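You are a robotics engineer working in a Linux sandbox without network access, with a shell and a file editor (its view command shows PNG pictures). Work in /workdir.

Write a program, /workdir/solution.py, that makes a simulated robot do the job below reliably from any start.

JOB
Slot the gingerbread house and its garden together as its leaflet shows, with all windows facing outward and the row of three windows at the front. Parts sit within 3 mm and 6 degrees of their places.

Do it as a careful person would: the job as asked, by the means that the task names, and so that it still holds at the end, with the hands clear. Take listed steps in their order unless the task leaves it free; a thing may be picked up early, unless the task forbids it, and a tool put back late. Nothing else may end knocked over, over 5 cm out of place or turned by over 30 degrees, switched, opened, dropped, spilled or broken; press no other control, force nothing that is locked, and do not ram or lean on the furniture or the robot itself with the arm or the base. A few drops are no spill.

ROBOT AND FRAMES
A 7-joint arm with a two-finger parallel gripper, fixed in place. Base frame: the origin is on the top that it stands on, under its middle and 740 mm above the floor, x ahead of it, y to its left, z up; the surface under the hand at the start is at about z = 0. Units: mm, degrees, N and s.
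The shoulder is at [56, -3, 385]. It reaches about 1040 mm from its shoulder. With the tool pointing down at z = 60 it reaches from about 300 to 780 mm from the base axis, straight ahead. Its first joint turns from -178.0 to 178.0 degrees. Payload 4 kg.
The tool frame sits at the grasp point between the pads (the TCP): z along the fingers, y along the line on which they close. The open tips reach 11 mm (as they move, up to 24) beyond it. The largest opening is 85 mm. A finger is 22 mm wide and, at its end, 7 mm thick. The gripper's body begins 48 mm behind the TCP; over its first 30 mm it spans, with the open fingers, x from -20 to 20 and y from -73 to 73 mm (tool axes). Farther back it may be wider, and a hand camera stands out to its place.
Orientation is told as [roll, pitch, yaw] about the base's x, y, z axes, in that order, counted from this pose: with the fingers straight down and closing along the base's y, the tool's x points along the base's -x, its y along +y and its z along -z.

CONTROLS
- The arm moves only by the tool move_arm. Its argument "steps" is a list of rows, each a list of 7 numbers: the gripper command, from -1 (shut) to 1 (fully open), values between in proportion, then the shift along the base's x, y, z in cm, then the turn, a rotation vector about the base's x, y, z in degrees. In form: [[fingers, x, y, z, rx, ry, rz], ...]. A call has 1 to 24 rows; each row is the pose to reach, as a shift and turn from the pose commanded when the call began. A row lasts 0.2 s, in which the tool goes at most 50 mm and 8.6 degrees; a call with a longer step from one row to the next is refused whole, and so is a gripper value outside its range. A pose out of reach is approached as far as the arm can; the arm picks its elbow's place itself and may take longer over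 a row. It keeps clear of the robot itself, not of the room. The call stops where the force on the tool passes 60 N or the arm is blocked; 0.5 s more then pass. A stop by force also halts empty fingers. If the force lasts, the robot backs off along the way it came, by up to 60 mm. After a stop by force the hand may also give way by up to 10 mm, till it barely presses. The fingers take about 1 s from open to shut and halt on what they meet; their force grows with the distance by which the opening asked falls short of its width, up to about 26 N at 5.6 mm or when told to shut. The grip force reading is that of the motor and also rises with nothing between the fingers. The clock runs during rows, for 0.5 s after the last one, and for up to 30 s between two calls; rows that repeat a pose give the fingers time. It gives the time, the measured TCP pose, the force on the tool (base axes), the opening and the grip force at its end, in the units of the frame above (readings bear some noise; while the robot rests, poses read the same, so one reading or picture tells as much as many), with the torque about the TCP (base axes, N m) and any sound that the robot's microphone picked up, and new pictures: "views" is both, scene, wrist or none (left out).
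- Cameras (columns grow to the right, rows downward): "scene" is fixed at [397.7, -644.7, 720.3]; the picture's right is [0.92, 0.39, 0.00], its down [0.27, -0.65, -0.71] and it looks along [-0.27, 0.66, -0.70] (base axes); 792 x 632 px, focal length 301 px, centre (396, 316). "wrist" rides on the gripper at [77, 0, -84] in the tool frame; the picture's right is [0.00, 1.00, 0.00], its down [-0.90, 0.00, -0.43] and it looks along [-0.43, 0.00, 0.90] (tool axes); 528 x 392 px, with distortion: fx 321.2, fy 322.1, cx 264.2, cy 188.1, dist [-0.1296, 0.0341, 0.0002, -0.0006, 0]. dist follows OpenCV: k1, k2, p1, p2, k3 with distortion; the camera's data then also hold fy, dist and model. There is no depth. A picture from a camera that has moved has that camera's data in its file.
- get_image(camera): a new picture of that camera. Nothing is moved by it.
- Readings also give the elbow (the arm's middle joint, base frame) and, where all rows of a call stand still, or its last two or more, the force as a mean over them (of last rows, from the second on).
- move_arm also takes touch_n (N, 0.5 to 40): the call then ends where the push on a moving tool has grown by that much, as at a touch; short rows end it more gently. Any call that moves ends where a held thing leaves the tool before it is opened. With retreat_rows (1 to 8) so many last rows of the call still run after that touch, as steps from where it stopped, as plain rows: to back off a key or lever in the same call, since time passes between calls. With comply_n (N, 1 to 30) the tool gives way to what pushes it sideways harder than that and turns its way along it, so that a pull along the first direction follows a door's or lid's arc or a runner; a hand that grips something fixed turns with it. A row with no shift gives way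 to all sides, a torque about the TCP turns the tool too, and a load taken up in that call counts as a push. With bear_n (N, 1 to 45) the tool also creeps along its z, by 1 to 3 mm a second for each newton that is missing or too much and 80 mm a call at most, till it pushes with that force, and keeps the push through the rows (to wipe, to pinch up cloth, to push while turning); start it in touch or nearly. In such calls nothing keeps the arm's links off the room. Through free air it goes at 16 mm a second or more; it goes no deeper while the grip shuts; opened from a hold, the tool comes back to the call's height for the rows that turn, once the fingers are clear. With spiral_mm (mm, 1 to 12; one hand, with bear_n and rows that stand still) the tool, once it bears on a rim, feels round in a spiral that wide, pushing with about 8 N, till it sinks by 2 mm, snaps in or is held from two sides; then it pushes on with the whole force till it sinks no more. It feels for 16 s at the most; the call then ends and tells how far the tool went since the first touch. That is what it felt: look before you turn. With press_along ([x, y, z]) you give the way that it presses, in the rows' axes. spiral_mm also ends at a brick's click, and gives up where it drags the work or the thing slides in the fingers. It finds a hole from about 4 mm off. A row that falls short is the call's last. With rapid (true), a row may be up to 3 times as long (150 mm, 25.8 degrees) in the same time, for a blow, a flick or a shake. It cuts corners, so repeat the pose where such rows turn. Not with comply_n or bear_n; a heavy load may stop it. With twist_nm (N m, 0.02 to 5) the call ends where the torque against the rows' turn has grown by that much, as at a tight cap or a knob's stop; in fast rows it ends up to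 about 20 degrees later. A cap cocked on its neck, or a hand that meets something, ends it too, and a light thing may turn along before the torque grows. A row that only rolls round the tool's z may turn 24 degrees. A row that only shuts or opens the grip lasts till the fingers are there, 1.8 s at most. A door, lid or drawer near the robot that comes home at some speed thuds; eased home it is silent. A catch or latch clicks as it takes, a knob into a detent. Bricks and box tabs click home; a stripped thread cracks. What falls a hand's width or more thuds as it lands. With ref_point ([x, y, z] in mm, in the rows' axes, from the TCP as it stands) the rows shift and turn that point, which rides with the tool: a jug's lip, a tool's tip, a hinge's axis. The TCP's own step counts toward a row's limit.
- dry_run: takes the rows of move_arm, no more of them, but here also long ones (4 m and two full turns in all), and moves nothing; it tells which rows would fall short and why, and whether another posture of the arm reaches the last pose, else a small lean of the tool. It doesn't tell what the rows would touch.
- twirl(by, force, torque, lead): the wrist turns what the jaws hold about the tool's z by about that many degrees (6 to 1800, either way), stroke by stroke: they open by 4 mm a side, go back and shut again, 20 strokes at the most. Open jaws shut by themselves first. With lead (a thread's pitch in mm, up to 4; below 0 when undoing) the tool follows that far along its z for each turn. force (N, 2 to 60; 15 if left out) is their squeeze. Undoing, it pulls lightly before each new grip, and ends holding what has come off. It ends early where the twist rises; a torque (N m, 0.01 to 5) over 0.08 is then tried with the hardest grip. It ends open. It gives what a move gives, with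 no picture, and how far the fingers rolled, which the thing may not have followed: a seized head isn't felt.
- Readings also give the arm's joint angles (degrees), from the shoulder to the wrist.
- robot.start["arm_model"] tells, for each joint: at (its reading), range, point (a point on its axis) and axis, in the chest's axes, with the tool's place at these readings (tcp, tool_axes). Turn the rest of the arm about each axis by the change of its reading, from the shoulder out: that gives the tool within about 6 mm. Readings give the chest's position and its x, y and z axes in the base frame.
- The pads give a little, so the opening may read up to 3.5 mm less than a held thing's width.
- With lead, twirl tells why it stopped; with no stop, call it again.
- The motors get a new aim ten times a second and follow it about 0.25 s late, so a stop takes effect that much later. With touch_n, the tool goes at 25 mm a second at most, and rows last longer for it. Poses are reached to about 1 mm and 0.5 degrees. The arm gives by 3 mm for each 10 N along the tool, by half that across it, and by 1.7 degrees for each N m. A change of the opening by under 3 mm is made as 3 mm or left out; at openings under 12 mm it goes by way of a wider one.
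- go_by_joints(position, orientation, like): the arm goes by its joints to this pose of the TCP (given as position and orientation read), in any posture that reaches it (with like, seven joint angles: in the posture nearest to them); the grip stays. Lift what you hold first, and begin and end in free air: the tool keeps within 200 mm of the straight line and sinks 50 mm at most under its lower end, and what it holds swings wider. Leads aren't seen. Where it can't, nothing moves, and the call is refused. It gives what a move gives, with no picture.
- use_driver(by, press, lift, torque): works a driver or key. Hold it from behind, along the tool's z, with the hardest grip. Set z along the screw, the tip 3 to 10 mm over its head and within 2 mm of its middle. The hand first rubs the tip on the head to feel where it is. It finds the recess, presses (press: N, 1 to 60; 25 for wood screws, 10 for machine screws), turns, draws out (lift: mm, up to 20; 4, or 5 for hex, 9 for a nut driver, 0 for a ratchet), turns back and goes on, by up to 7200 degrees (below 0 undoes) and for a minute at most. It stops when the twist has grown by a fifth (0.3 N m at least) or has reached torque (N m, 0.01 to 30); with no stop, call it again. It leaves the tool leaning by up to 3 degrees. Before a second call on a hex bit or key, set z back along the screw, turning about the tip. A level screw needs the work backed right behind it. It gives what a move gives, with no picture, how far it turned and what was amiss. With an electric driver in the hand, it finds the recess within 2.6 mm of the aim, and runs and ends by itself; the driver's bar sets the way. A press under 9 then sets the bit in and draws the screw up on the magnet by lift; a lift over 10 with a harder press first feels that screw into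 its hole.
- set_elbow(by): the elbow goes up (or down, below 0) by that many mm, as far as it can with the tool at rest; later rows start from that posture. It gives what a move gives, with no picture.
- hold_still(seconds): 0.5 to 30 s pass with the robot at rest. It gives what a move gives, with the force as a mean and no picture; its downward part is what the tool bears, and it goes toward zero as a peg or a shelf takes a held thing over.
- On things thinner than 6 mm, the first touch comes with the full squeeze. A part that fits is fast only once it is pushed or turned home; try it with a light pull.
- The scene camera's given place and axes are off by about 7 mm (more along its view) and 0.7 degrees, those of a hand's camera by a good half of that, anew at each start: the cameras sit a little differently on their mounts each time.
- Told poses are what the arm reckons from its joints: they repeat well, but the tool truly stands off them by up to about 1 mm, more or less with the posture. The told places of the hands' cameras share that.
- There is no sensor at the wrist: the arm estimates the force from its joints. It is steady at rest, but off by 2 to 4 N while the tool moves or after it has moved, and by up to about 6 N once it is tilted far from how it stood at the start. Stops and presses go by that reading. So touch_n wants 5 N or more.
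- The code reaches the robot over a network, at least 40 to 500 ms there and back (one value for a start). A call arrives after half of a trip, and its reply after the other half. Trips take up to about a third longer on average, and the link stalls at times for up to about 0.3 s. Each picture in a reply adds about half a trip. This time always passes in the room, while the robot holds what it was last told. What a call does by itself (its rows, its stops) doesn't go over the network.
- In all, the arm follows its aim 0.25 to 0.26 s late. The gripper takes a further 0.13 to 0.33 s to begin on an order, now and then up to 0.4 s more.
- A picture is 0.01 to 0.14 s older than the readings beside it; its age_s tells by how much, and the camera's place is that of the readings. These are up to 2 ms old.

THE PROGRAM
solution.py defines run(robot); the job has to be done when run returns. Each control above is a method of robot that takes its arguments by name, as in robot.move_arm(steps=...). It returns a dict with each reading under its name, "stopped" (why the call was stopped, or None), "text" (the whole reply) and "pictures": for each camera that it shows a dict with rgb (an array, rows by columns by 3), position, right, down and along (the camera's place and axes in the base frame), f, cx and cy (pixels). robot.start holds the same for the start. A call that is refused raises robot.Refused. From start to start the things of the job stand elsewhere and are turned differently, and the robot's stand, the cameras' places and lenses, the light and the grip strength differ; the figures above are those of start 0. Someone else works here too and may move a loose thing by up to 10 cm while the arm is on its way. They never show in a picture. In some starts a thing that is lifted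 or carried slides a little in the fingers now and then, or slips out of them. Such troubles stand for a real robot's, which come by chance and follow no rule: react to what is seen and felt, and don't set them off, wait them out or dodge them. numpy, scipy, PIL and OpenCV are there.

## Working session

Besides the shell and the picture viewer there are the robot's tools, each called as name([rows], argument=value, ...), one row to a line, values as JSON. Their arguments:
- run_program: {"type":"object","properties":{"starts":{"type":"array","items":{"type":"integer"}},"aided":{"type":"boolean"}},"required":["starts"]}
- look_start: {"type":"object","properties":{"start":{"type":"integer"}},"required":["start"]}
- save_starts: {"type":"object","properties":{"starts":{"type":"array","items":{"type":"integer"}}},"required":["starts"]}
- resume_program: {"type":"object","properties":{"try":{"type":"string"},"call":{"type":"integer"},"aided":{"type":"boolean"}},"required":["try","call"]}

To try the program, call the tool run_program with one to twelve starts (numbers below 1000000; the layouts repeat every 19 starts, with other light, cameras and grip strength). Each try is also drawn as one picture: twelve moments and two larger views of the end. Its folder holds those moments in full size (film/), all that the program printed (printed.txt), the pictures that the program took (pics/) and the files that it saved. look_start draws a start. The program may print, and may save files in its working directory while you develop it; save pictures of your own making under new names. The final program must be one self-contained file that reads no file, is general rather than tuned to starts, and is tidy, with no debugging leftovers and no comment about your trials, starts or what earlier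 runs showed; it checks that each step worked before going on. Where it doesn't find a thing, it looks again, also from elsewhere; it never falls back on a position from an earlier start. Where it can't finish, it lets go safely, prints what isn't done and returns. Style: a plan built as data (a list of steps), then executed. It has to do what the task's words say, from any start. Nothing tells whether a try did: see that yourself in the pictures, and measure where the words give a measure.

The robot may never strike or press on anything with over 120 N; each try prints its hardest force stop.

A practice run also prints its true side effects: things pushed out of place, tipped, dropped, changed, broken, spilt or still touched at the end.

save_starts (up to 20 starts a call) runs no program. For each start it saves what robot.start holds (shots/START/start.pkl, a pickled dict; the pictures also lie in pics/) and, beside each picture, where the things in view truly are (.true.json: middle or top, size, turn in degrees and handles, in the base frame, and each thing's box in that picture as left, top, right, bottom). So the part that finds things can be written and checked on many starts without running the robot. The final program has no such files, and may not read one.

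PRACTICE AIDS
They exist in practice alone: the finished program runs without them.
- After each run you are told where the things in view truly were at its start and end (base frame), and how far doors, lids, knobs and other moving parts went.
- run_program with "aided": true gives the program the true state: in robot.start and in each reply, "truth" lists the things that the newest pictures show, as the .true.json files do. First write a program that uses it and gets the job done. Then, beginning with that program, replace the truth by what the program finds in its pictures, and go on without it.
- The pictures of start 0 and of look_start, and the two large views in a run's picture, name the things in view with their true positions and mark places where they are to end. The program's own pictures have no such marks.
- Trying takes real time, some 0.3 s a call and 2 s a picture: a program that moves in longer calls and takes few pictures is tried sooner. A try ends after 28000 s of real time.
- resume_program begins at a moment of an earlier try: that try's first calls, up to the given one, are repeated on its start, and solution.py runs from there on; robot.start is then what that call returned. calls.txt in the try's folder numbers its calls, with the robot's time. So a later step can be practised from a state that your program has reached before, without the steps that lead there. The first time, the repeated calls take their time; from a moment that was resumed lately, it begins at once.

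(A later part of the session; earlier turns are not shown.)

```bash
cd /workdir && ls && ls runs && wc -l src/*
```

```text
build.sh
devlib.py
dv.py
pics
runs
shots
solution.py
src
start0
tmp
vis0.py
002_start1
003_start1
004_start1
005_start1
006_start1
007_start1
008_start1
009_start1
010_start20
011_start39
012_start1
013_start1
014_start0
014_start10
014_start13
014_start16
014_start18
014_start3
014_start4
014_start7
015_start16
015_start18
015_start9
016_start0
016_start1
016_start2
016_start3
016_start5
016_start8
017_start1
017_start8
018_start1
018_start2
018_start5
018_start8
   97 src/a_frames.py
  277 src/b_shapes.py
   96 src/c_search.py
  202 src/c_vision.py
   99 src/d_parts.py
  113 src/e_arm.py
  136 src/f_room.py
  201 src/g_scout.py
  218 src/h_builder.py
 1439 total
```

```bash
cd /workdir && cat src/a_frames.py src/b_shapes.py
```

```text
"""Slot the gingerbread house and its garden together as the leaflet shows.

Every part has a 3-D model. The models are fitted to the hand camera's pictures to find the parts,
to see how a part sits in the fingers, and to line it up with its slot. PLAN lists the steps.
Lengths are in mm and angles in degrees; a pose is a 4 x 4 matrix.
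"""
from dataclasses import dataclass, field
from functools import cache, cached_property
from itertools import permutations, product

import cv2
import numpy as np
from scipy.ndimage import gaussian_filter1d
from scipy.optimize import least_squares
from scipy.spatial.transform import Rotation

# ---------------------------------------------------------------- poses

X, Y, Z = np.eye(3)


def shift(*offset):
    pose = np.eye(4)
    pose[:3, 3] = np.ravel(offset)
    return pose


def turn(vector):
    pose = np.eye(4)
    pose[:3, :3] = Rotation.from_rotvec(np.array(vector, float), degrees=True).as_matrix()
    return pose


def frame(origin, x, z):
    pose = shift(origin)
    pose[:3, :3] = np.column_stack([x, np.cross(z, x), z])
    return pose


def motion(six):
    return shift(six[:3]) @ turn(six[3:])


def six_of(pose):
    return np.r_[pose[:3, 3], Rotation.from_matrix(pose[:3, :3]).as_rotvec(degrees=True)]


def inv(pose):
    return np.linalg.inv(pose)


def apply(pose, points):
    return np.asarray(points, float) @ pose[:3, :3].T + pose[:3, 3]


def unit(vectors):
    return vectors / np.maximum(np.linalg.norm(vectors, axis=-1, keepdims=True), 1e-9)


def norm(vectors):
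    return np.linalg.norm(vectors, axis=-1)


def heading(vector):
    return np.degrees(np.arctan2(vector[1], vector[0]))


def angle(a, b):
    return np.degrees(np.arccos(np.clip(unit(a) @ unit(b), -1, 1)))


def blend(a, b, share):
    """The pose that lies this share of the way from a to b."""
    return a @ motion(six_of(inv(a) @ b) * share)


def about(pivot, spread):
    """The covariance, in a thing's own axes, of six deviations that are told in the axes of a pivot."""
    slopes = np.array([six_of(pivot @ motion(d / 100) @ inv(pivot)) * 100 for d in np.diag(spread)])
    return slopes.T @ slopes


TOOL_DOWN = turn(180 * Y)


def tool_pose(reply):
    pose = shift(reply['position'])
    pose[:3, :3] = Rotation.from_euler('xyz', reply['orientation'], degrees=True).as_matrix()
    return pose @ TOOL_DOWN


def told_mount(reply):
    """The hand camera's pose on the tool, as the robot tells it."""
    picture = reply['pictures']['wrist']
    return motion(six_of(inv(tool_pose(reply)) @ frame(picture['position'], picture['right'], picture['along'])))


# ---------------------------------------------------------------- shapes

# Colours as ranges of hue (degrees), saturation and value.
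COLOURS = dict(
    ginger=((18, 30), (.54, .95), (.12, 1)),
    chocolate=((12, 27), (.25, .66), (.06, .62)),
    icing=((-180, 180), (0, .17), (.45, 1)),
    pane=((33, 60), (.25, .9), (.45, 1)),
    amber=((31, 50), (.5, 1), (.3, 1)),
    red=((-10, 11), (.5, 1), (.15, 1)),
    fir=((94, 125), (.4, 1), (.1, 1)),
    lime=((66, 86), (.4, 1), (.2, 1)),
    wafer=((30, 44), (.38, .68), (.3, 1)),
    cream=((34, 62), (.08, .55), (.55, 1)),
    black=((-180, 180), (0, .4), (0, .33)),
    hollow=((-180, 180), (0, 1), (0, .45)),
    dull=((-180, 180), (0, .3), (.1, .7)),
    wood=((34, 54), (.17, .38), (.25, 1)),
    table=((195, 225), (.25, 1), (.1, 1)),
)
COLOUR_INDEX = {name: i for i, name in enumerate(COLOURS)}
UNKNOWN = len(COLOURS)
UPRIGHT = turn(90 * X)


def oblong(x0, x1, y0, y1, radius=0):
    """An anticlockwise outline, with rounded corners if asked."""
    corners = [(x1, y1), (x0, y1), (x0, y0), (x1, y0)]
    if not radius:
        return np.array(corners, float)
    inward = [(-1, -1), (1, -1), (1, 1), (-1, 1)]
    arcs = np.radians(np.linspace(0, 90, 5) + 90 * np.arange(4)[:, None])
    rims = np.stack([np.cos(arcs), np.sin(arcs)], -1)
    return (np.array(corners)[:, None] + radius * (np.array(inward)[:, None] + rims)).reshape(-1, 2)


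def centred(width, depth, radius=0, x=0, y=0):
    return oblong(x - width / 2, x + width / 2, y - depth / 2, y + depth / 2, radius)


def circle(diameter, x=0, y=0):
    around = np.linspace(0, 2 * np.pi, 32, endpoint=False)
    return np.c_[np.cos(around), np.sin(around)] * diameter / 2 + [x, y]


def mirrored(half):
    """A whole outline from its right half, given from the bottom up."""
    return np.array(half + [(-x, y) for x, y in half[::-1] if x], float)


def at_height(outline, z):
    return np.c_[outline, np.full(len(outline), z)]


def band(low, high, colour):
    return [([np.array([low[i - 1], low[i], high[i], high[i - 1]])], colour) for i in range(len(low))]


def slab(outline, z0, z1, colour, holes=(), lining=None):
    """The faces of an outline drawn out along z. A face is its loops and its colour."""
    loops = [outline] + [hole[::-1] for hole in holes]
    faces = [([at_height(loop, z1) for loop in loops], colour), ([at_height(loop, z0)[::-1] for loop in loops], colour)]
    for loop in loops:
        faces += band(at_height(loop, z0), at_height(loop, z1), colour if loop is outline else lining or colour)
    return faces


def loft(*levels):
    """The faces over a row of (outline, z, colour up to the next level)."""
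    rings = [at_height(outline, z) for outline, z, _ in levels]
    faces = [([rings[0][::-1]], levels[0][2]), ([rings[-1]], levels[-1][2])]
    for low, high, level in zip(rings, rings[1:], levels):
        faces += band(low, high, level[2])
    return faces


def lathe(*levels):
    return loft(*[(circle(diameter), z, colour) for diameter, z, colour in levels])


def patch(outline, z, colour):
    return [([at_height(outline, z)], colour)]


def pitted(outline, z0, z1, colour, holes, floor):
    """A slab with holes that are dark inside."""
    return slab(outline, z0, z1, colour, holes, 'hollow') + [face for hole in holes for face in patch(hole, floor, 'hollow')]


def moved(pose, faces):
    return [([apply(pose, loop) for loop in loops], colour) for loops, colour in faces]


def plate(half, colour, trim=()):
    """An upright plate, 8 thick, with its trim towards -y."""
    return moved(UPRIGHT, slab(mirrored(half), -4, 4, colour) + list(trim))


def window(x0, x1, z0, z1, face=4):
    return slab(oblong(x0, x1, z0, z1), face, face + .6, 'pane')


class Shape:
    """Flat coloured faces, with points strewn along their edges and over their surface."""

    def __init__(self, faces):
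        self.colour = np.array([COLOUR_INDEX[colour] for _, colour in faces])
        outer = [loops[0] for loops, _ in faces]
        twice_area = np.array([np.cross(loop, np.roll(loop, -1, 0)).sum(0) for loop in outer])
        self.normal, self.area = unit(twice_area), norm(twice_area) / 2
        self.origin = np.array([loop.mean(0) for loop in outer])
        first = unit(np.array([loop[1] - loop[0] for loop in outer]))
        self.axes = np.stack([first, np.cross(self.normal, first)], 1)
        self.sides = np.zeros((len(faces), max(sum(map(len, loops)) for loops, _ in faces), 2, 2), 'f4')
        edges = {}
        for f, (loops, _) in enumerate(faces):
            ends = np.concatenate([np.stack([loop, np.roll(loop, -1, 0)], 1) for loop in loops])
            self.sides[f, :len(ends)] = (ends - self.origin[f]) @ self.axes[f].T
            for a, b in np.round(ends, 3):
                edges.setdefault((tuple(b), tuple(a)), [None, None])[1] = f
                edges.setdefault((tuple(a), tuple(b)), [None, None])[0] = f
        self.extent = np.abs(self.sides).max((1, 2))
        corners = np.concatenate(outer)
        self.low, self.high = corners.min(0), corners.max(0)
        self.middle, self.radius = (self.low + self.high) / 2, norm(self.high - self.low) / 2
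        self.round = np.ptp(norm(corners[np.argsort(-norm(corners[:, :2]))[:32], :2])) < .01 and len(faces) > 90
        self._strew_edges([(a, b, f, f if g is None else g) for (a, b), (f, g) in edges.items()
                           if f is not None and (g is None or a < b)])
        self._strew_surface()

    def _strew_edges(self, edges):
        a, b = np.array([e[0] for e in edges]), np.array([e[1] for e in edges])
        counts = np.ceil(norm(b - a) / max(1, self.radius / 100)).astype(int)
        self.edge = np.repeat(np.arange(len(edges)), counts)
        share = np.concatenate([(np.arange(n) + .5) / n for n in counts])
        self.step = ((b - a) / counts[:, None])[self.edge]
        self.point = a[self.edge] + share[:, None] * (b - a)[self.edge]
        self.beside = np.array([e[2:] for e in edges])[self.edge]
        self.rank = np.arange(len(share)) * .618034 % 1

    def _strew_surface(self):
        random = np.random.default_rng(0)
        chance = self.extent.prod(1)
        face = random.choice(len(chance), 3000, p=chance / chance.sum())
        flat = random.uniform(-1, 1, (len(face), 2)) * self.extent[face]
        inside = self._encloses(face, flat)
        face, flat = face[inside], flat[inside]
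        points = self.origin[face] + np.einsum('nk,nkj->nj', flat, self.axes[face])
        bare = self.trace(points + 500 * self.normal[face], -self.normal[face])[1] == face
        self.spot, self.spot_face = points[bare], face[bare]
        self.cloud = np.r_[self.point[self.rank < .3], self.spot[:int(self.area.sum() / 60)]]

    def _encloses(self, face, flat):
        (x0, y0), (x1, y1) = (self.sides[face] - flat[:, None, None].astype('f4')).transpose(2, 3, 0, 1)
        return (((y0 > 0) != (y1 > 0)) & ((x0 * y1 > x1 * y0) == (y1 > y0))).sum(1) % 2 == 1

    def trace(self, eye, rays):
        """How far each ray goes (in its own lengths) and which face it meets, or inf and -1."""
        eye = np.atleast_2d(eye)
        slope = rays @ self.normal.T
        reach = ((self.origin * self.normal).sum(1) - eye @ self.normal.T) / np.minimum(slope, -1e-9)
        u, v = [eye @ axis.T - (self.origin * axis).sum(1) + reach * (rays @ axis.T) for axis in self.axes.swapaxes(0, 1)]
        ray, face = np.nonzero((slope < 0) & (reach > 0) & (abs(u) <= self.extent[:, 0]) & (abs(v) <= self.extent[:, 1]))
        inside = self._encloses(face, np.c_[u[ray, face], v[ray, face]])
        order = np.argsort(-reach[ray, face][inside])
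        ray, face = ray[inside][order], face[inside][order]
        distance, met = np.full(len(rays), np.inf), np.full(len(rays), -1)
        distance[ray], met[ray] = reach[ray, face], face
        return distance, met


BASE_TOP = 24
SLOPE = 38
RACK_FLOOR, RACK_TOP = 5, 16
GROOVES = (130, 35, -55, -130)
STRIP_HOLES = (-50, 0, 50)


def base_shape():
    holes = [centred(9, 51, x=-54, y=39), centred(9, 51, x=54, y=39), centred(39, 21, x=-21, y=-25.5),
             centred(23, 9, x=26, y=-19.5), centred(21, 9, x=-82, y=-59), centred(31, 9, x=-20, y=-97),
             centred(31, 9, x=48, y=-97), circle(10, 100, -51), circle(23, 94, -93)]
    faces = pitted(centred(231.8, 229.8, 12), 12, BASE_TOP, 'ginger', holes, 12) + slab(centred(254, 254), 0, 11.5, 'dull')
    for k in range(4):
        faces += slab(centred(24.2, 11.2, x=26, y=-35.5 - 14 * k), BASE_TOP, BASE_TOP + .5, 'icing')
    return Shape(faces)


def rack_shape():
    faces = slab(centred(319, 309), 0, RACK_FLOOR, 'wood')
    for y, side in product(GROOVES, (-9.7, 9.7)):
        faces += slab(centred(319, 9.5, y=y + side), RACK_FLOOR, RACK_TOP, 'wood')
    return Shape(faces)


def gable_shape():
    half = [(24, 0), (25, 1), (25, 11.5), (66, 11.5), (66, 55), (62, 61.3), (55.5, 61.3), (52.5, 58), (52.5, 36.5),
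            (43.5, 36.5), (43.5, 129.2), (36, 135), (42.5, 143.3), (31.8, 151.7), (25.3, 143.5), (6, 158.5), (6, 178),
            (5, 179)]
    return Shape(plate(half, 'ginger'))


def wall_shape(windows):
    half = [(47.3, 0), (49.3, 2), (49.3, 25), (58.7, 25), (58.7, 2), (60.7, 0), (74, 0), (74, 108.6)]
    return Shape(plate(half, 'ginger', [face for bounds in windows for face in window(*bounds)]))


def roof_shape():
    outline = oblong(-80, 80, -42, 29, 4)
    outline = np.r_[outline[:5], [(39, 29), (39, 38.3), (-39, 38.3), (-39, 29)], outline[5:]]
    faces = slab(outline, 0, 8, 'chocolate', [centred(10, 16, x=x) for x in (-54, 54)])
    faces += slab(oblong(-36, 36, 35.5, 39.4), 8, 9.6, 'icing')
    faces += moved(frame((0, 0, 0), Y, X), slab(np.array([(-21.4, 8), (17.5, 8), (-8.4, 26.8)]), -16, 16, 'ginger'))
    return Shape(faces + moved(shift(0, -21.4, 8) @ turn(55.3 * X), window(-11.6, 11.6, 3.3, 19.6, 0)))


def stack_shape():
    return Shape(slab(centred(24, 28, 2), 0, 18, 'ginger') + pitted(centred(27.1, 31.1, 2.2), 18, 29, 'icing', [circle(12.8)], 18.1))


def bay_shape():
    body = centred(38, 20, 1.5)
    faces = loft((centred(36, 18, .5), 0, 'ginger'), (body, 1, 'ginger'), (body, 53, 'icing'), (body, 56, 'icing'))
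    return Shape(faces + moved(UPRIGHT, window(-16.5, 16.5, 21.4, 47.3, 10)))


def door_shape():
    return Shape(plate([(10, 0), (11, 1), (11, 11.5), (14, 11.5), (14, 57.7), (10.1, 64.8), (3.8, 67.7)], 'red',
                       [face for z0, z1 in ((17.6, 34.4), (40.5, 57.3)) for face in
                        slab(oblong(-8.4, 8.4, z0, z1), 4, 4.4, 'icing', [oblong(-7.5, 7.5, z0 + .9, z1 - .9)])]))


def railing_shape():
    half = [(14, 0), (15, 1), (15, 11.5), (25, 11.5), (25, 34.2), (20, 40), (15, 34.2), (10, 40), (5, 34.2), (0, 40)]
    return Shape(plate(half, 'chocolate', [face for x in range(-20, 21, 10) for face in
                                           slab(oblong(x - .65, x + .65, 14.6, 36.6), -4.7, 4.7, 'icing')]))


def strip_shape():
    return Shape(pitted(centred(140, 40), 0, 17, 'wood', [circle(12, x) for x in STRIP_HOLES], RACK_FLOOR))


def leaflet_shape():
    return Shape(moved(shift(6 * Z) @ turn(60 * X), slab(oblong(-210, 210, 0, 297), -2, 0, 'icing')))


SHAPES = dict(
    base=base_shape(), rack=rack_shape(), strip=strip_shape(), gable=gable_shape(), roof=roof_shape(), stack=stack_shape(), bay=bay_shape(),
    door=door_shape(), railing=railing_shape(), leaflet=leaflet_shape(),
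    front_wall=wall_shape([(x - 11.7, x + 11.7, 68.4, 97.7) for x in (-32, 0, 32)]),
    back_wall=wall_shape([(-14.7, 14.7, 69.3, 96.6), (-31.6, 31.6, 4, 55.4)]),
    trunk=Shape(plate([(9, 0), (10, 1), (10, 23.3), (25, 33.1), (27, 51), (19, 69.1), (6.7, 75.1), (4.7, 72.6),
                       (4.7, 42.7)], 'fir')),
    crown=Shape(plate([(4.7, 20.4), (4.7, 2), (6.7, 0), (18, 0), (25.8, 10.5), (26.9, 28.3), (18.8, 48.3), (6, 58)], 'lime')),
    pot=Shape(lathe((9, 0, 'wafer'), (12, 1.5, 'wafer'), (12, 28.6, 'cream'), (9, 30.1, 'cream'))
              + patch(circle(6.8), 30.2, 'chocolate')),
    pillar_box=Shape(lathe((18.6, 0, 'red'), (22, 1.7, 'red'), (22, 34, 'black'), (22, 37, 'red'), (22, 42, 'red'),
                           (25, 43, 'red'), (25, 46, 'red'), (15, 51, 'red'), (2, 52, 'red'))),
    lamp=Shape(lathe((7, 0, 'black'), (9, 1, 'black'), (9, 75, 'amber'), (14.7, 77.4, 'amber'), (20.5, 92.5, 'black'),
                     (22, 93, 'black'), (1, 100, 'black'))),
)


def fingertip(width):
    """How far the tips reach beyond the TCP at this opening."""
    return np.sqrt(57 ** 2 - (width / 2 - 5.2) ** 2) - 32.7


def hand_boxes(width):
    """The hand as boxes in the tool frame: x0, x1, y0, y1, z0, z1. The fingers come first, from their tips up."""
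    tip, y = fingertip(width), width / 2
    finger = [(-11, 11, y, y + 7.5, tip - 37.5, tip), (-8, 8, y + 7, y + 15, tip - 37.5, tip - 5),
              (-16, 16, y, y + 33, tip - 53, tip - 36), (-20, 20, min(y, 18), y + 45 - .3 * y, tip - 72, tip - 52),
              (-20, 20, 0, 64 + .28 * y, -100, -48)]
    boxes = [box for x0, x1, y0, y1, z0, z1 in finger for box in ((x0, x1, y0, y1, z0, z1), (x0, x1, -y1, -y0, z0, z1))]
    return np.array(boxes + [(-60, -28, -22, 22, -127, -78), (38, 104, -19, 19, -124, -76), (30, 93, -52, 52, -183, -123),
                             (-50, 50, -50, 50, -360, -96)], float)
```

```bash
cd /workdir && cat src/c_vision.py src/c_search.py
```

```text
# ---------------------------------------------------------------- vision

def colour_maps(rgb):
    """For each colour, how well each pixel agrees with it (0 to 1)."""
    hue, saturation, value = cv2.cvtColor(cv2.GaussianBlur(rgb.astype('f4') / 255, (0, 0), .6), cv2.COLOR_RGB2HSV).transpose(2, 0, 1)
    maps = []
    for hues, saturations, values in COLOURS.values():
        off = abs((hue - np.mean(hues) + 180) % 360 - 180) - (hues[1] - hues[0]) / 2
        error = (np.maximum(off, 0) / (3 + .6 / (saturation * value + .02))) ** 2
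        error += ((saturation - np.clip(saturation, *saturations)) / .07) ** 2
        error += ((value - np.clip(value, *values)) / .07) ** 2
        maps.append(np.exp(-error / 2))
    return np.round(255 * np.array(maps)).astype('u1')


class View:
    """A picture from the hand's camera, with the tool's pose and the fingers as they were."""

    def __init__(self, reply, mount):
        picture = reply['pictures']['wrist']
        self.rgb = np.ascontiguousarray(picture['rgb'][..., :3], 'u1')
        self.size = np.array(self.rgb.shape[1::-1])
        self.lens = np.array([[picture['f'], 0, picture['cx']], [0, picture['fy'], picture['cy']], [0, 0, 1]], float)
        self.distortion = np.array(picture['dist'], float)
        self.tool = tool_pose(reply)
        self.camera = self.tool @ mount
        self.maps = colour_maps(self.rgb)
        self.free = self._free_of_fingers(reply['width'])

    def _free_of_fingers(self, width):
        free = np.zeros(self.rgb.shape[:2], 'u1')
        free[4:-4, 4:-4] = 1
        for box in hand_boxes(width)[:8]:
            corners = apply(self.tool, list(product(*box.reshape(3, 2))))
            pairs = np.linspace(corners[:, None], corners[None], 4).reshape(-1, 3)
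            cv2.fillConvexPoly(free, cv2.convexHull(np.round(self.project(pairs)).astype('i4')), 0)
        return free > 0

    def project(self, points):
        local = (points - self.camera[:3, 3]) @ self.camera[:3, :3]
        flat = local[..., :2] / np.maximum(local[..., 2:], 1e-3)
        square = np.minimum((flat ** 2).sum(-1, keepdims=True), 2)
        k1, k2, p1, p2, k3 = self.distortion
        flat = flat * (1 + square * (k1 + square * (k2 + square * k3)) + 2 * np.clip(flat, -2, 2) @ [[p2], [p1]])
        return (flat + square * [p2, p1]) * np.diag(self.lens)[:2] + self.lens[:2, 2]

    def rays(self, pixels):
        flat = cv2.undistortPoints(np.array(pixels, float).reshape(-1, 1, 2), self.lens, self.distortion)[:, 0]
        return unit(np.c_[flat, np.ones(len(flat))]) @ self.camera[:3, :3].T

    def cell(self, pixels):
        columns_rows = np.clip(np.round(pixels), 0, self.size - 1).astype(int)
        return columns_rows[..., 1], columns_rows[..., 0]

    def shows(self, pixels):
        return self.free[self.cell(pixels)]

    def agreement(self, colour, pixels):
        return self.maps[(colour, *self.cell(pixels))] / np.float32(255)

    def trace(self, rays, scene):
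        """What the rays would meet among the (shape, pose) pairs: distance, which pair, colour and normal."""
        eye, count = self.camera[:3, 3], len(rays)
        distance, which, colour, normal = np.full(count, np.inf), np.full(count, -1), np.full(count, UNKNOWN), 0 * rays
        for i, (shape, pose) in enumerate(scene):
            near = np.flatnonzero(norm(np.cross(rays, apply(pose, shape.middle) - eye)) < shape.radius)
            if len(near):
                reach, face = shape.trace(apply(inv(pose), eye), rays[near] @ pose[:3, :3])
                first = reach < distance[near]
                near, face = near[first], face[first]
                distance[near], which[near], colour[near] = reach[first], i, shape.colour[face]
                normal[near] = shape.normal[face] @ pose[:3, :3].T
        return distance, which, colour, normal


@dataclass
class Fit:
    pose: np.ndarray
    edges: float = 0            # share of the edges due in the pictures that are there
    colours: float = 0          # share of the surface that has its colour
    count: int = 0              # edge points due in the pictures
    spread: np.ndarray = None   # covariance of the pose, in the thing's own axes

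    @property
    def quality(self):
        return self.edges ** 1.5 * self.colours ** .5 * min(1, self.count / 16)


def due_edges(view, shape, pose, others):
    """Edge points that the picture should show.

    Gives their index, pixel and direction across; for both sides the colour and slope; and which way is outward.
    """
    eye = view.camera[:3, 3]
    facing = ((apply(inv(pose), eye) - shape.origin) * shape.normal).sum(1)[shape.beside] > 0
    normals, colours = shape.normal[shape.beside] @ pose[:3, :3].T, shape.colour[shape.beside]
    marked = (normals.prod(1).sum(1) < .82) | (colours[:, 0] != colours[:, 1]) | (shape.beside[:, 0] == shape.beside[:, 1])
    points = apply(pose, shape.point)
    pixels = view.project(points)
    along = view.project(apply(pose, shape.point + shape.step)) - pixels
    index = np.flatnonzero(facing.any(1) & (marked | ~facing.all(1)) & (shape.rank < norm(along) / 3) & view.shows(pixels))
    index = index[np.argsort(shape.rank[index] / norm(along[index]))[:700]]
    if not len(index):
        return None
    pixels, across = pixels[index], unit(along[index]) @ [[0, -1], [1, 0]]
    sides = pixels + 1.3 * np.array([across, -across])
    rays = np.r_[unit(points[index] - eye), view.rays(sides)]
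    distance, which, colour, normal = [a.reshape(3, len(index), *a.shape[1:]) for a in view.trace(rays, [(shape, pose)] + others)]
    colour, normal = colour[1:], normal[1:]
    own = (colour == colours[index].T) & ((normal * normals[index].swapaxes(0, 1)).sum(2) > .9)
    crease = facing[index].all(1) & (shape.beside[index, 0] != shape.beside[index, 1])
    plain = np.where(crease, own.all(0), ((colour == colours[index].T) & facing[index].T).any(0))
    contrast = (colour[0] != colour[1]) | (normal.prod(0).sum(1) < .82)
    keep = plain & contrast & (distance[0] > norm(points[index] - eye) - .4) & view.shows(sides).all(0)
    outward = (which[2] == 0) * 1. - (which[1] == 0)
    return (index[keep], pixels[keep], across[keep], colour[:, keep], normal[:, keep, 2], outward[keep]) if keep.any() else None


def find_edges(view, pixels, across, colour, upward, span):
    """The best few steps in the picture across each edge point: their offsets and how well they fit."""
    offsets = np.arange(-span - 2, span + 2.1, .5)
    line = pixels[:, None] + offsets[:, None] * across[:, None]
    lanes = [(line + k * (across @ [[0, 1], [-1, 0]])[:, None]).astype('f4') for k in (-.8, .8)]
    profile = np.mean([cv2.remap(view.rgb, lane, None, cv2.INTER_CUBIC, borderMode=cv2.BORDER_REPLICATE) for lane in lanes], 0)
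    gradient = gaussian_filter1d(profile, 1.4, axis=1, order=1, mode='nearest') * 2
    strength = norm(gradient)
    before, here, after = strength[:, 3:-5], strength[:, 4:-4], strength[:, 5:-3]
    line, weight = line[:, 4:-4], here ** 2 / (here ** 2 + 8 ** 2) * (here > before) * (here >= after)
    for side, sign in ((0, 1), (1, -1)):
        known = (colour[side] != UNKNOWN)[:, None]
        expected = np.minimum(colour[side], colour[1 - side]) if not known.all() else colour[side]
        expected = np.where(known, colour[side][:, None], expected[:, None])
        agreement = np.max([view.agreement(expected, line + sign * k * across[:, None]) for k in (1.5, 3)], 0)
        weight *= np.where(known, .06 + .94 * agreement, 1 - .6 * agreement)
    brighter = gradient[:, 4:-4].sum(2) * np.where(colour[0] == colour[1], np.round(upward[0] - upward[1]), 0)[:, None]
    weight *= np.where(brighter < 0, .15, 1) * (.4 + .6 * here / (here.max(1, keepdims=True) + 1e-6)) * view.shows(line)
    peak = offsets[4:-4] + .25 * np.clip((before - after) / np.minimum(before - 2 * here + after, -1e-6), -1, 1)
    best = np.argsort(-weight, 1)[:, :3]
    return np.take_along_axis(peak, best, 1), np.take_along_axis(weight, best, 1)


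def colour_share(views, shape, pose, others):
    """How well the pictures show the shape's colours. A small patch of colour counts for more than its size."""
    points, colour = apply(pose, shape.spot[:600]), shape.colour[shape.spot_face[:600]]
    area, agreed = np.zeros((2, UNKNOWN))
    for view in views:
        sight, pixels = points - view.camera[:3, 3], view.project(points)
        distance, _, _, normal = view.trace(unit(sight), [(shape, pose)] + others)
        weight = view.shows(pixels) * (abs(distance - norm(sight)) < .1) * (normal * unit(sight)).sum(1) ** 2
        area += np.bincount(colour, weight, UNKNOWN)
        agreed += np.bincount(colour, weight * view.agreement(colour, pixels), UNKNOWN)
    boost = (area + .15 * area.sum() + 1) ** -.5
    return float(agreed @ boost / (area @ boost + 1e-6))


def trim_contrast(view, shape, pose):
    """How many times brighter the picture is where the shape's front has its raised trim than beside it."""
    spots = shape.spot[shape.normal[shape.spot_face, 1] < -.9]
    green, trim = view.rgb[view.cell(view.project(apply(pose, spots)))][:, 1], spots[:, 1] < shape.low[1] + .2
    return np.median(green[trim]) / (np.median(green[~trim]) + 1)


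def fit(views, shape, start, spread, others=(), spans=(8, 3), prior=None):
    """Move a shape till its edges lie on those in the pictures.

    spread is how far it may be from the prior pose (or the start): six deviations or a covariance, in its own axes.
    Wide spans (pixels) heed the outline alone. A seventh unknown lets blur widen or narrow it a little.
    """
    others, pose = list(others), start
    prior = start if prior is None else prior
    stiffness = np.eye(7) / .25 ** 2
    stiffness[:6, :6] = np.linalg.inv(np.diag(np.square(spread)) if np.ndim(spread) == 1 else spread)
    for span in spans:
        found = []
        for view in views:
            due = due_edges(view, shape, pose, others)
            if due:
                index, pixels, across, colour, upward, outward = due
                slopes = [((view.project(apply(pose @ motion(d), shape.point[index])) - pixels) * across).sum(1) * 100
                          for d in np.eye(6) / 100]
                scale = view.lens[0, 0] / norm(apply(pose, shape.point[index]) - view.camera[:3, 3])
                shared = np.bincount(shape.edge[index])[shape.edge[index]] / 2 + .5
                variance = .2 ** 2 + shared * (.1 ** 2 + (.08 * scale) ** 2)
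                found.append((np.column_stack(slopes + [outward]), variance, (.3 + (colour[0] != colour[1])) / shared ** .5,
                              *find_edges(view, pixels, across, colour, upward, span)))
        if not found:
            return Fit(start)
        slopes, variance, worth, offsets, weights = [np.concatenate(column) for column in zip(*found)]
        weights *= (slopes[:, 6:] != 0) | (span < 10)
        pull, step = stiffness @ np.r_[six_of(inv(pose) @ prior), 0], np.zeros(7)
        for width in np.geomspace(span / 2, .5, 14):
            miss = offsets - (slopes @ step)[:, None]
            belief = weights / (1 + (miss / width) ** 2 / 3) ** 3
            belief /= belief.sum(1, keepdims=True) + .06
            information = slopes.T @ (slopes * (belief.sum(1) / variance)[:, None]) + stiffness
            step = np.linalg.solve(information, slopes.T @ ((belief * offsets).sum(1) / variance) + pull)
        pose = pose @ motion(step[:6])
    there = np.minimum(1, 3 * (weights * (abs(offsets - (slopes @ step)[:, None]) < 1.2)).max(1))
    return Fit(pose, float(np.average(there, weights=worth)), colour_share(views, shape, pose, others),
               len(there), np.linalg.inv(information)[:6, :6])


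# ---------------------------------------------------------------- finding things

def spin(points, yaws):
    """Points turned about the vertical, for many turns at once."""
    cos, sin = np.cos(np.radians(yaws)), np.sin(np.radians(yaws))
    x, y, z = np.moveaxis(points, -1, 0)
    return np.stack(np.broadcast_arrays(cos * x - sin * y, sin * x + cos * y, z), -1)


def place_of(pose):
    return np.r_[pose[:2, 3], heading(pose[:3, 0])]


class Finder:
    """Looks for a shape that rests in a given way, by its colours. A place is x, y and yaw.

    For each way of looking at the shape it keeps some points on it and some just outside its outline.
    """

    SIGHTS = np.concatenate([spin(np.array([np.sin(lean), 0, np.cos(lean)]), np.linspace(0, 360, count, endpoint=False))
                             for lean, count in ((0, 1), (.35, 6), (.7, 12), (1.05, 12))])
    INSIDE, OUTSIDE = 40, 24

    def __init__(self, shape, rest, floor=0, on_table=True):
        self.shape, self.rest, self.on_table = shape, rest, on_table
        self.random = np.random.default_rng(0)
        rim = self.random.permutation(len(shape.point))[:700]
        around = shape.point[rim] + ((5 if on_table else 2.5) + shape.radius / 80) * unit(shape.normal[shape.beside[rim]].sum(1))
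        points = np.r_[shape.spot[:500], around]
        colours = shape.colour[np.r_[shape.spot_face[:500], shape.beside[rim, 0]]]
        outside, above = np.arange(len(points)) >= len(points) - len(rim), apply(rest, points)[:, 2] > floor
        chosen = []
        for sight in self.SIGHTS @ rest[:3, :3]:
            distance = shape.trace(points + 500 * sight, np.tile(-sight, (len(points), 1)))[0]
            seen = np.flatnonzero(~outside & above & (abs(distance - 500) < .1))
            chance = np.bincount(colours[seen])[colours[seen]] ** -.4 * (shape.normal[shape.spot_face[seen]] @ sight) ** 2
            chosen.append(np.r_[self.random.choice(seen, self.INSIDE, p=chance / chance.sum()),
                                np.resize(np.flatnonzero(outside & above & (distance == np.inf)), self.OUTSIDE)])
        self.points, self.colour = apply(rest, points)[np.array(chosen)].astype('f4'), colours[np.array(chosen)]
        self.middle = apply(rest, shape.middle)

    def likeness(self, views, places):
        """How well the pictures suit each place: the shape's own colours within its outline, others around it."""
        origins, inside = at_height(places[:, :2], 0), np.arange(self.INSIDE + self.OUTSIDE) < self.INSIDE
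        groups = np.c_[inside, ~inside].astype('f4')
        agreed, counted = np.zeros((2, len(places), 2))
        for view in views:
            near = np.flatnonzero((abs(view.project(origins + self.middle[2] * Z) / view.size - .5) < .55).all(1))
            sight = ((spin(view.camera[:3, 3] - origins[near], -places[near, 2]) - self.middle) @ self.SIGHTS.T).argmax(1)
            pixels = view.project(spin(self.points[sight], places[near, 2:]) + origins[near, None])
            shown, agreement = view.shows(pixels), abs(~inside - view.agreement(self.colour[sight], pixels))
            if self.on_table:
                table = view.agreement(COLOUR_INDEX['table'], pixels[:, ~inside])
                agreement[:, ~inside] = np.maximum(table, .25 * agreement[:, ~inside])
            agreed[near] += (agreement * shown) @ groups
            counted[near] += shown @ groups
        return (((agreed + 1.5) / (counted + 6)) ** (.6, .9 if self.on_table else .35)).prod(1)

    def guesses(self, view, allowed):
        """Likely places from one picture, found by putting points of the shape on pixels of their colour."""
        points, colours = self.points[:, :self.INSIDE].reshape(-1, 3), self.colour[:, :self.INSIDE].ravel()
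        places, eye = [np.zeros((0, 3))], view.camera[:3, 3]
        to_table = cv2.distanceTransform((view.maps[COLOUR_INDEX['table']] < 128).astype('u1'), cv2.DIST_L2, 3)
        usable = view.free & ((to_table < self.shape.radius * view.lens[0, 0] / eye[2]) | (not self.on_table))
        for colour in np.unique(colours):
            mask = (view.maps[colour] > 127) & usable
            if mask.any():
                _, blobs, stats, _ = cv2.connectedComponentsWithStats(mask.astype('u1'))
                chance = (stats[blobs[mask], cv2.CC_STAT_AREA] + 10.) ** -.6
                count = int(min(8 * chance.sum() + 1, 2500))
                rays = view.rays(self.random.choice(np.argwhere(mask)[:, ::-1], count, p=chance / chance.sum()))
                yaws = self.random.uniform(-180, 180, count)
                anchors = spin(self.random.choice(points[colours == colour], count), yaws)
                spots = eye + rays * (anchors[:, 2:] - eye[2]) / np.minimum(rays[:, 2:], -.05) - anchors
                places.append(np.c_[spots[:, :2], yaws])
        places = np.concatenate(places)
        return self.sift([view], places[allowed(places[:, :2])], 20)

    def sift(self, views, places, count):
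        """The best of these places, no two of them alike."""
        places, best = places[np.argsort(-self.likeness(views, places))], []
        while len(places) and len(best) < count:
            best.append(places[0])
            apart, turned = norm(places[:, :2] - places[0, :2]), abs((places[:, 2] - places[0, 2] + 180) % 360 - 180)
            places = places[(apart > 8 + self.shape.radius / 4) | ((turned > 40) & (not self.shape.round))]
        return np.reshape(best, (-1, 3))

    def best(self, views, places, keep, roam=1.):
        """The likeliest poses at or around these places."""
        size = roam * np.array([2 + self.shape.radius / 15] * 2 + [12])
        for count, scale in ((40, 1), (30, .7), (20, .5), (12, .3), (10, .2), (10, .1)):
            places = self.sift(views, places, count)
            places = np.concatenate([places] + [places + self.random.normal(size=places.shape) * size * scale for _ in range(14)])
        return [shift(x, y, 0) @ turn(yaw * Z) @ self.rest for x, y, yaw in self.sift(views, places, keep)]
```

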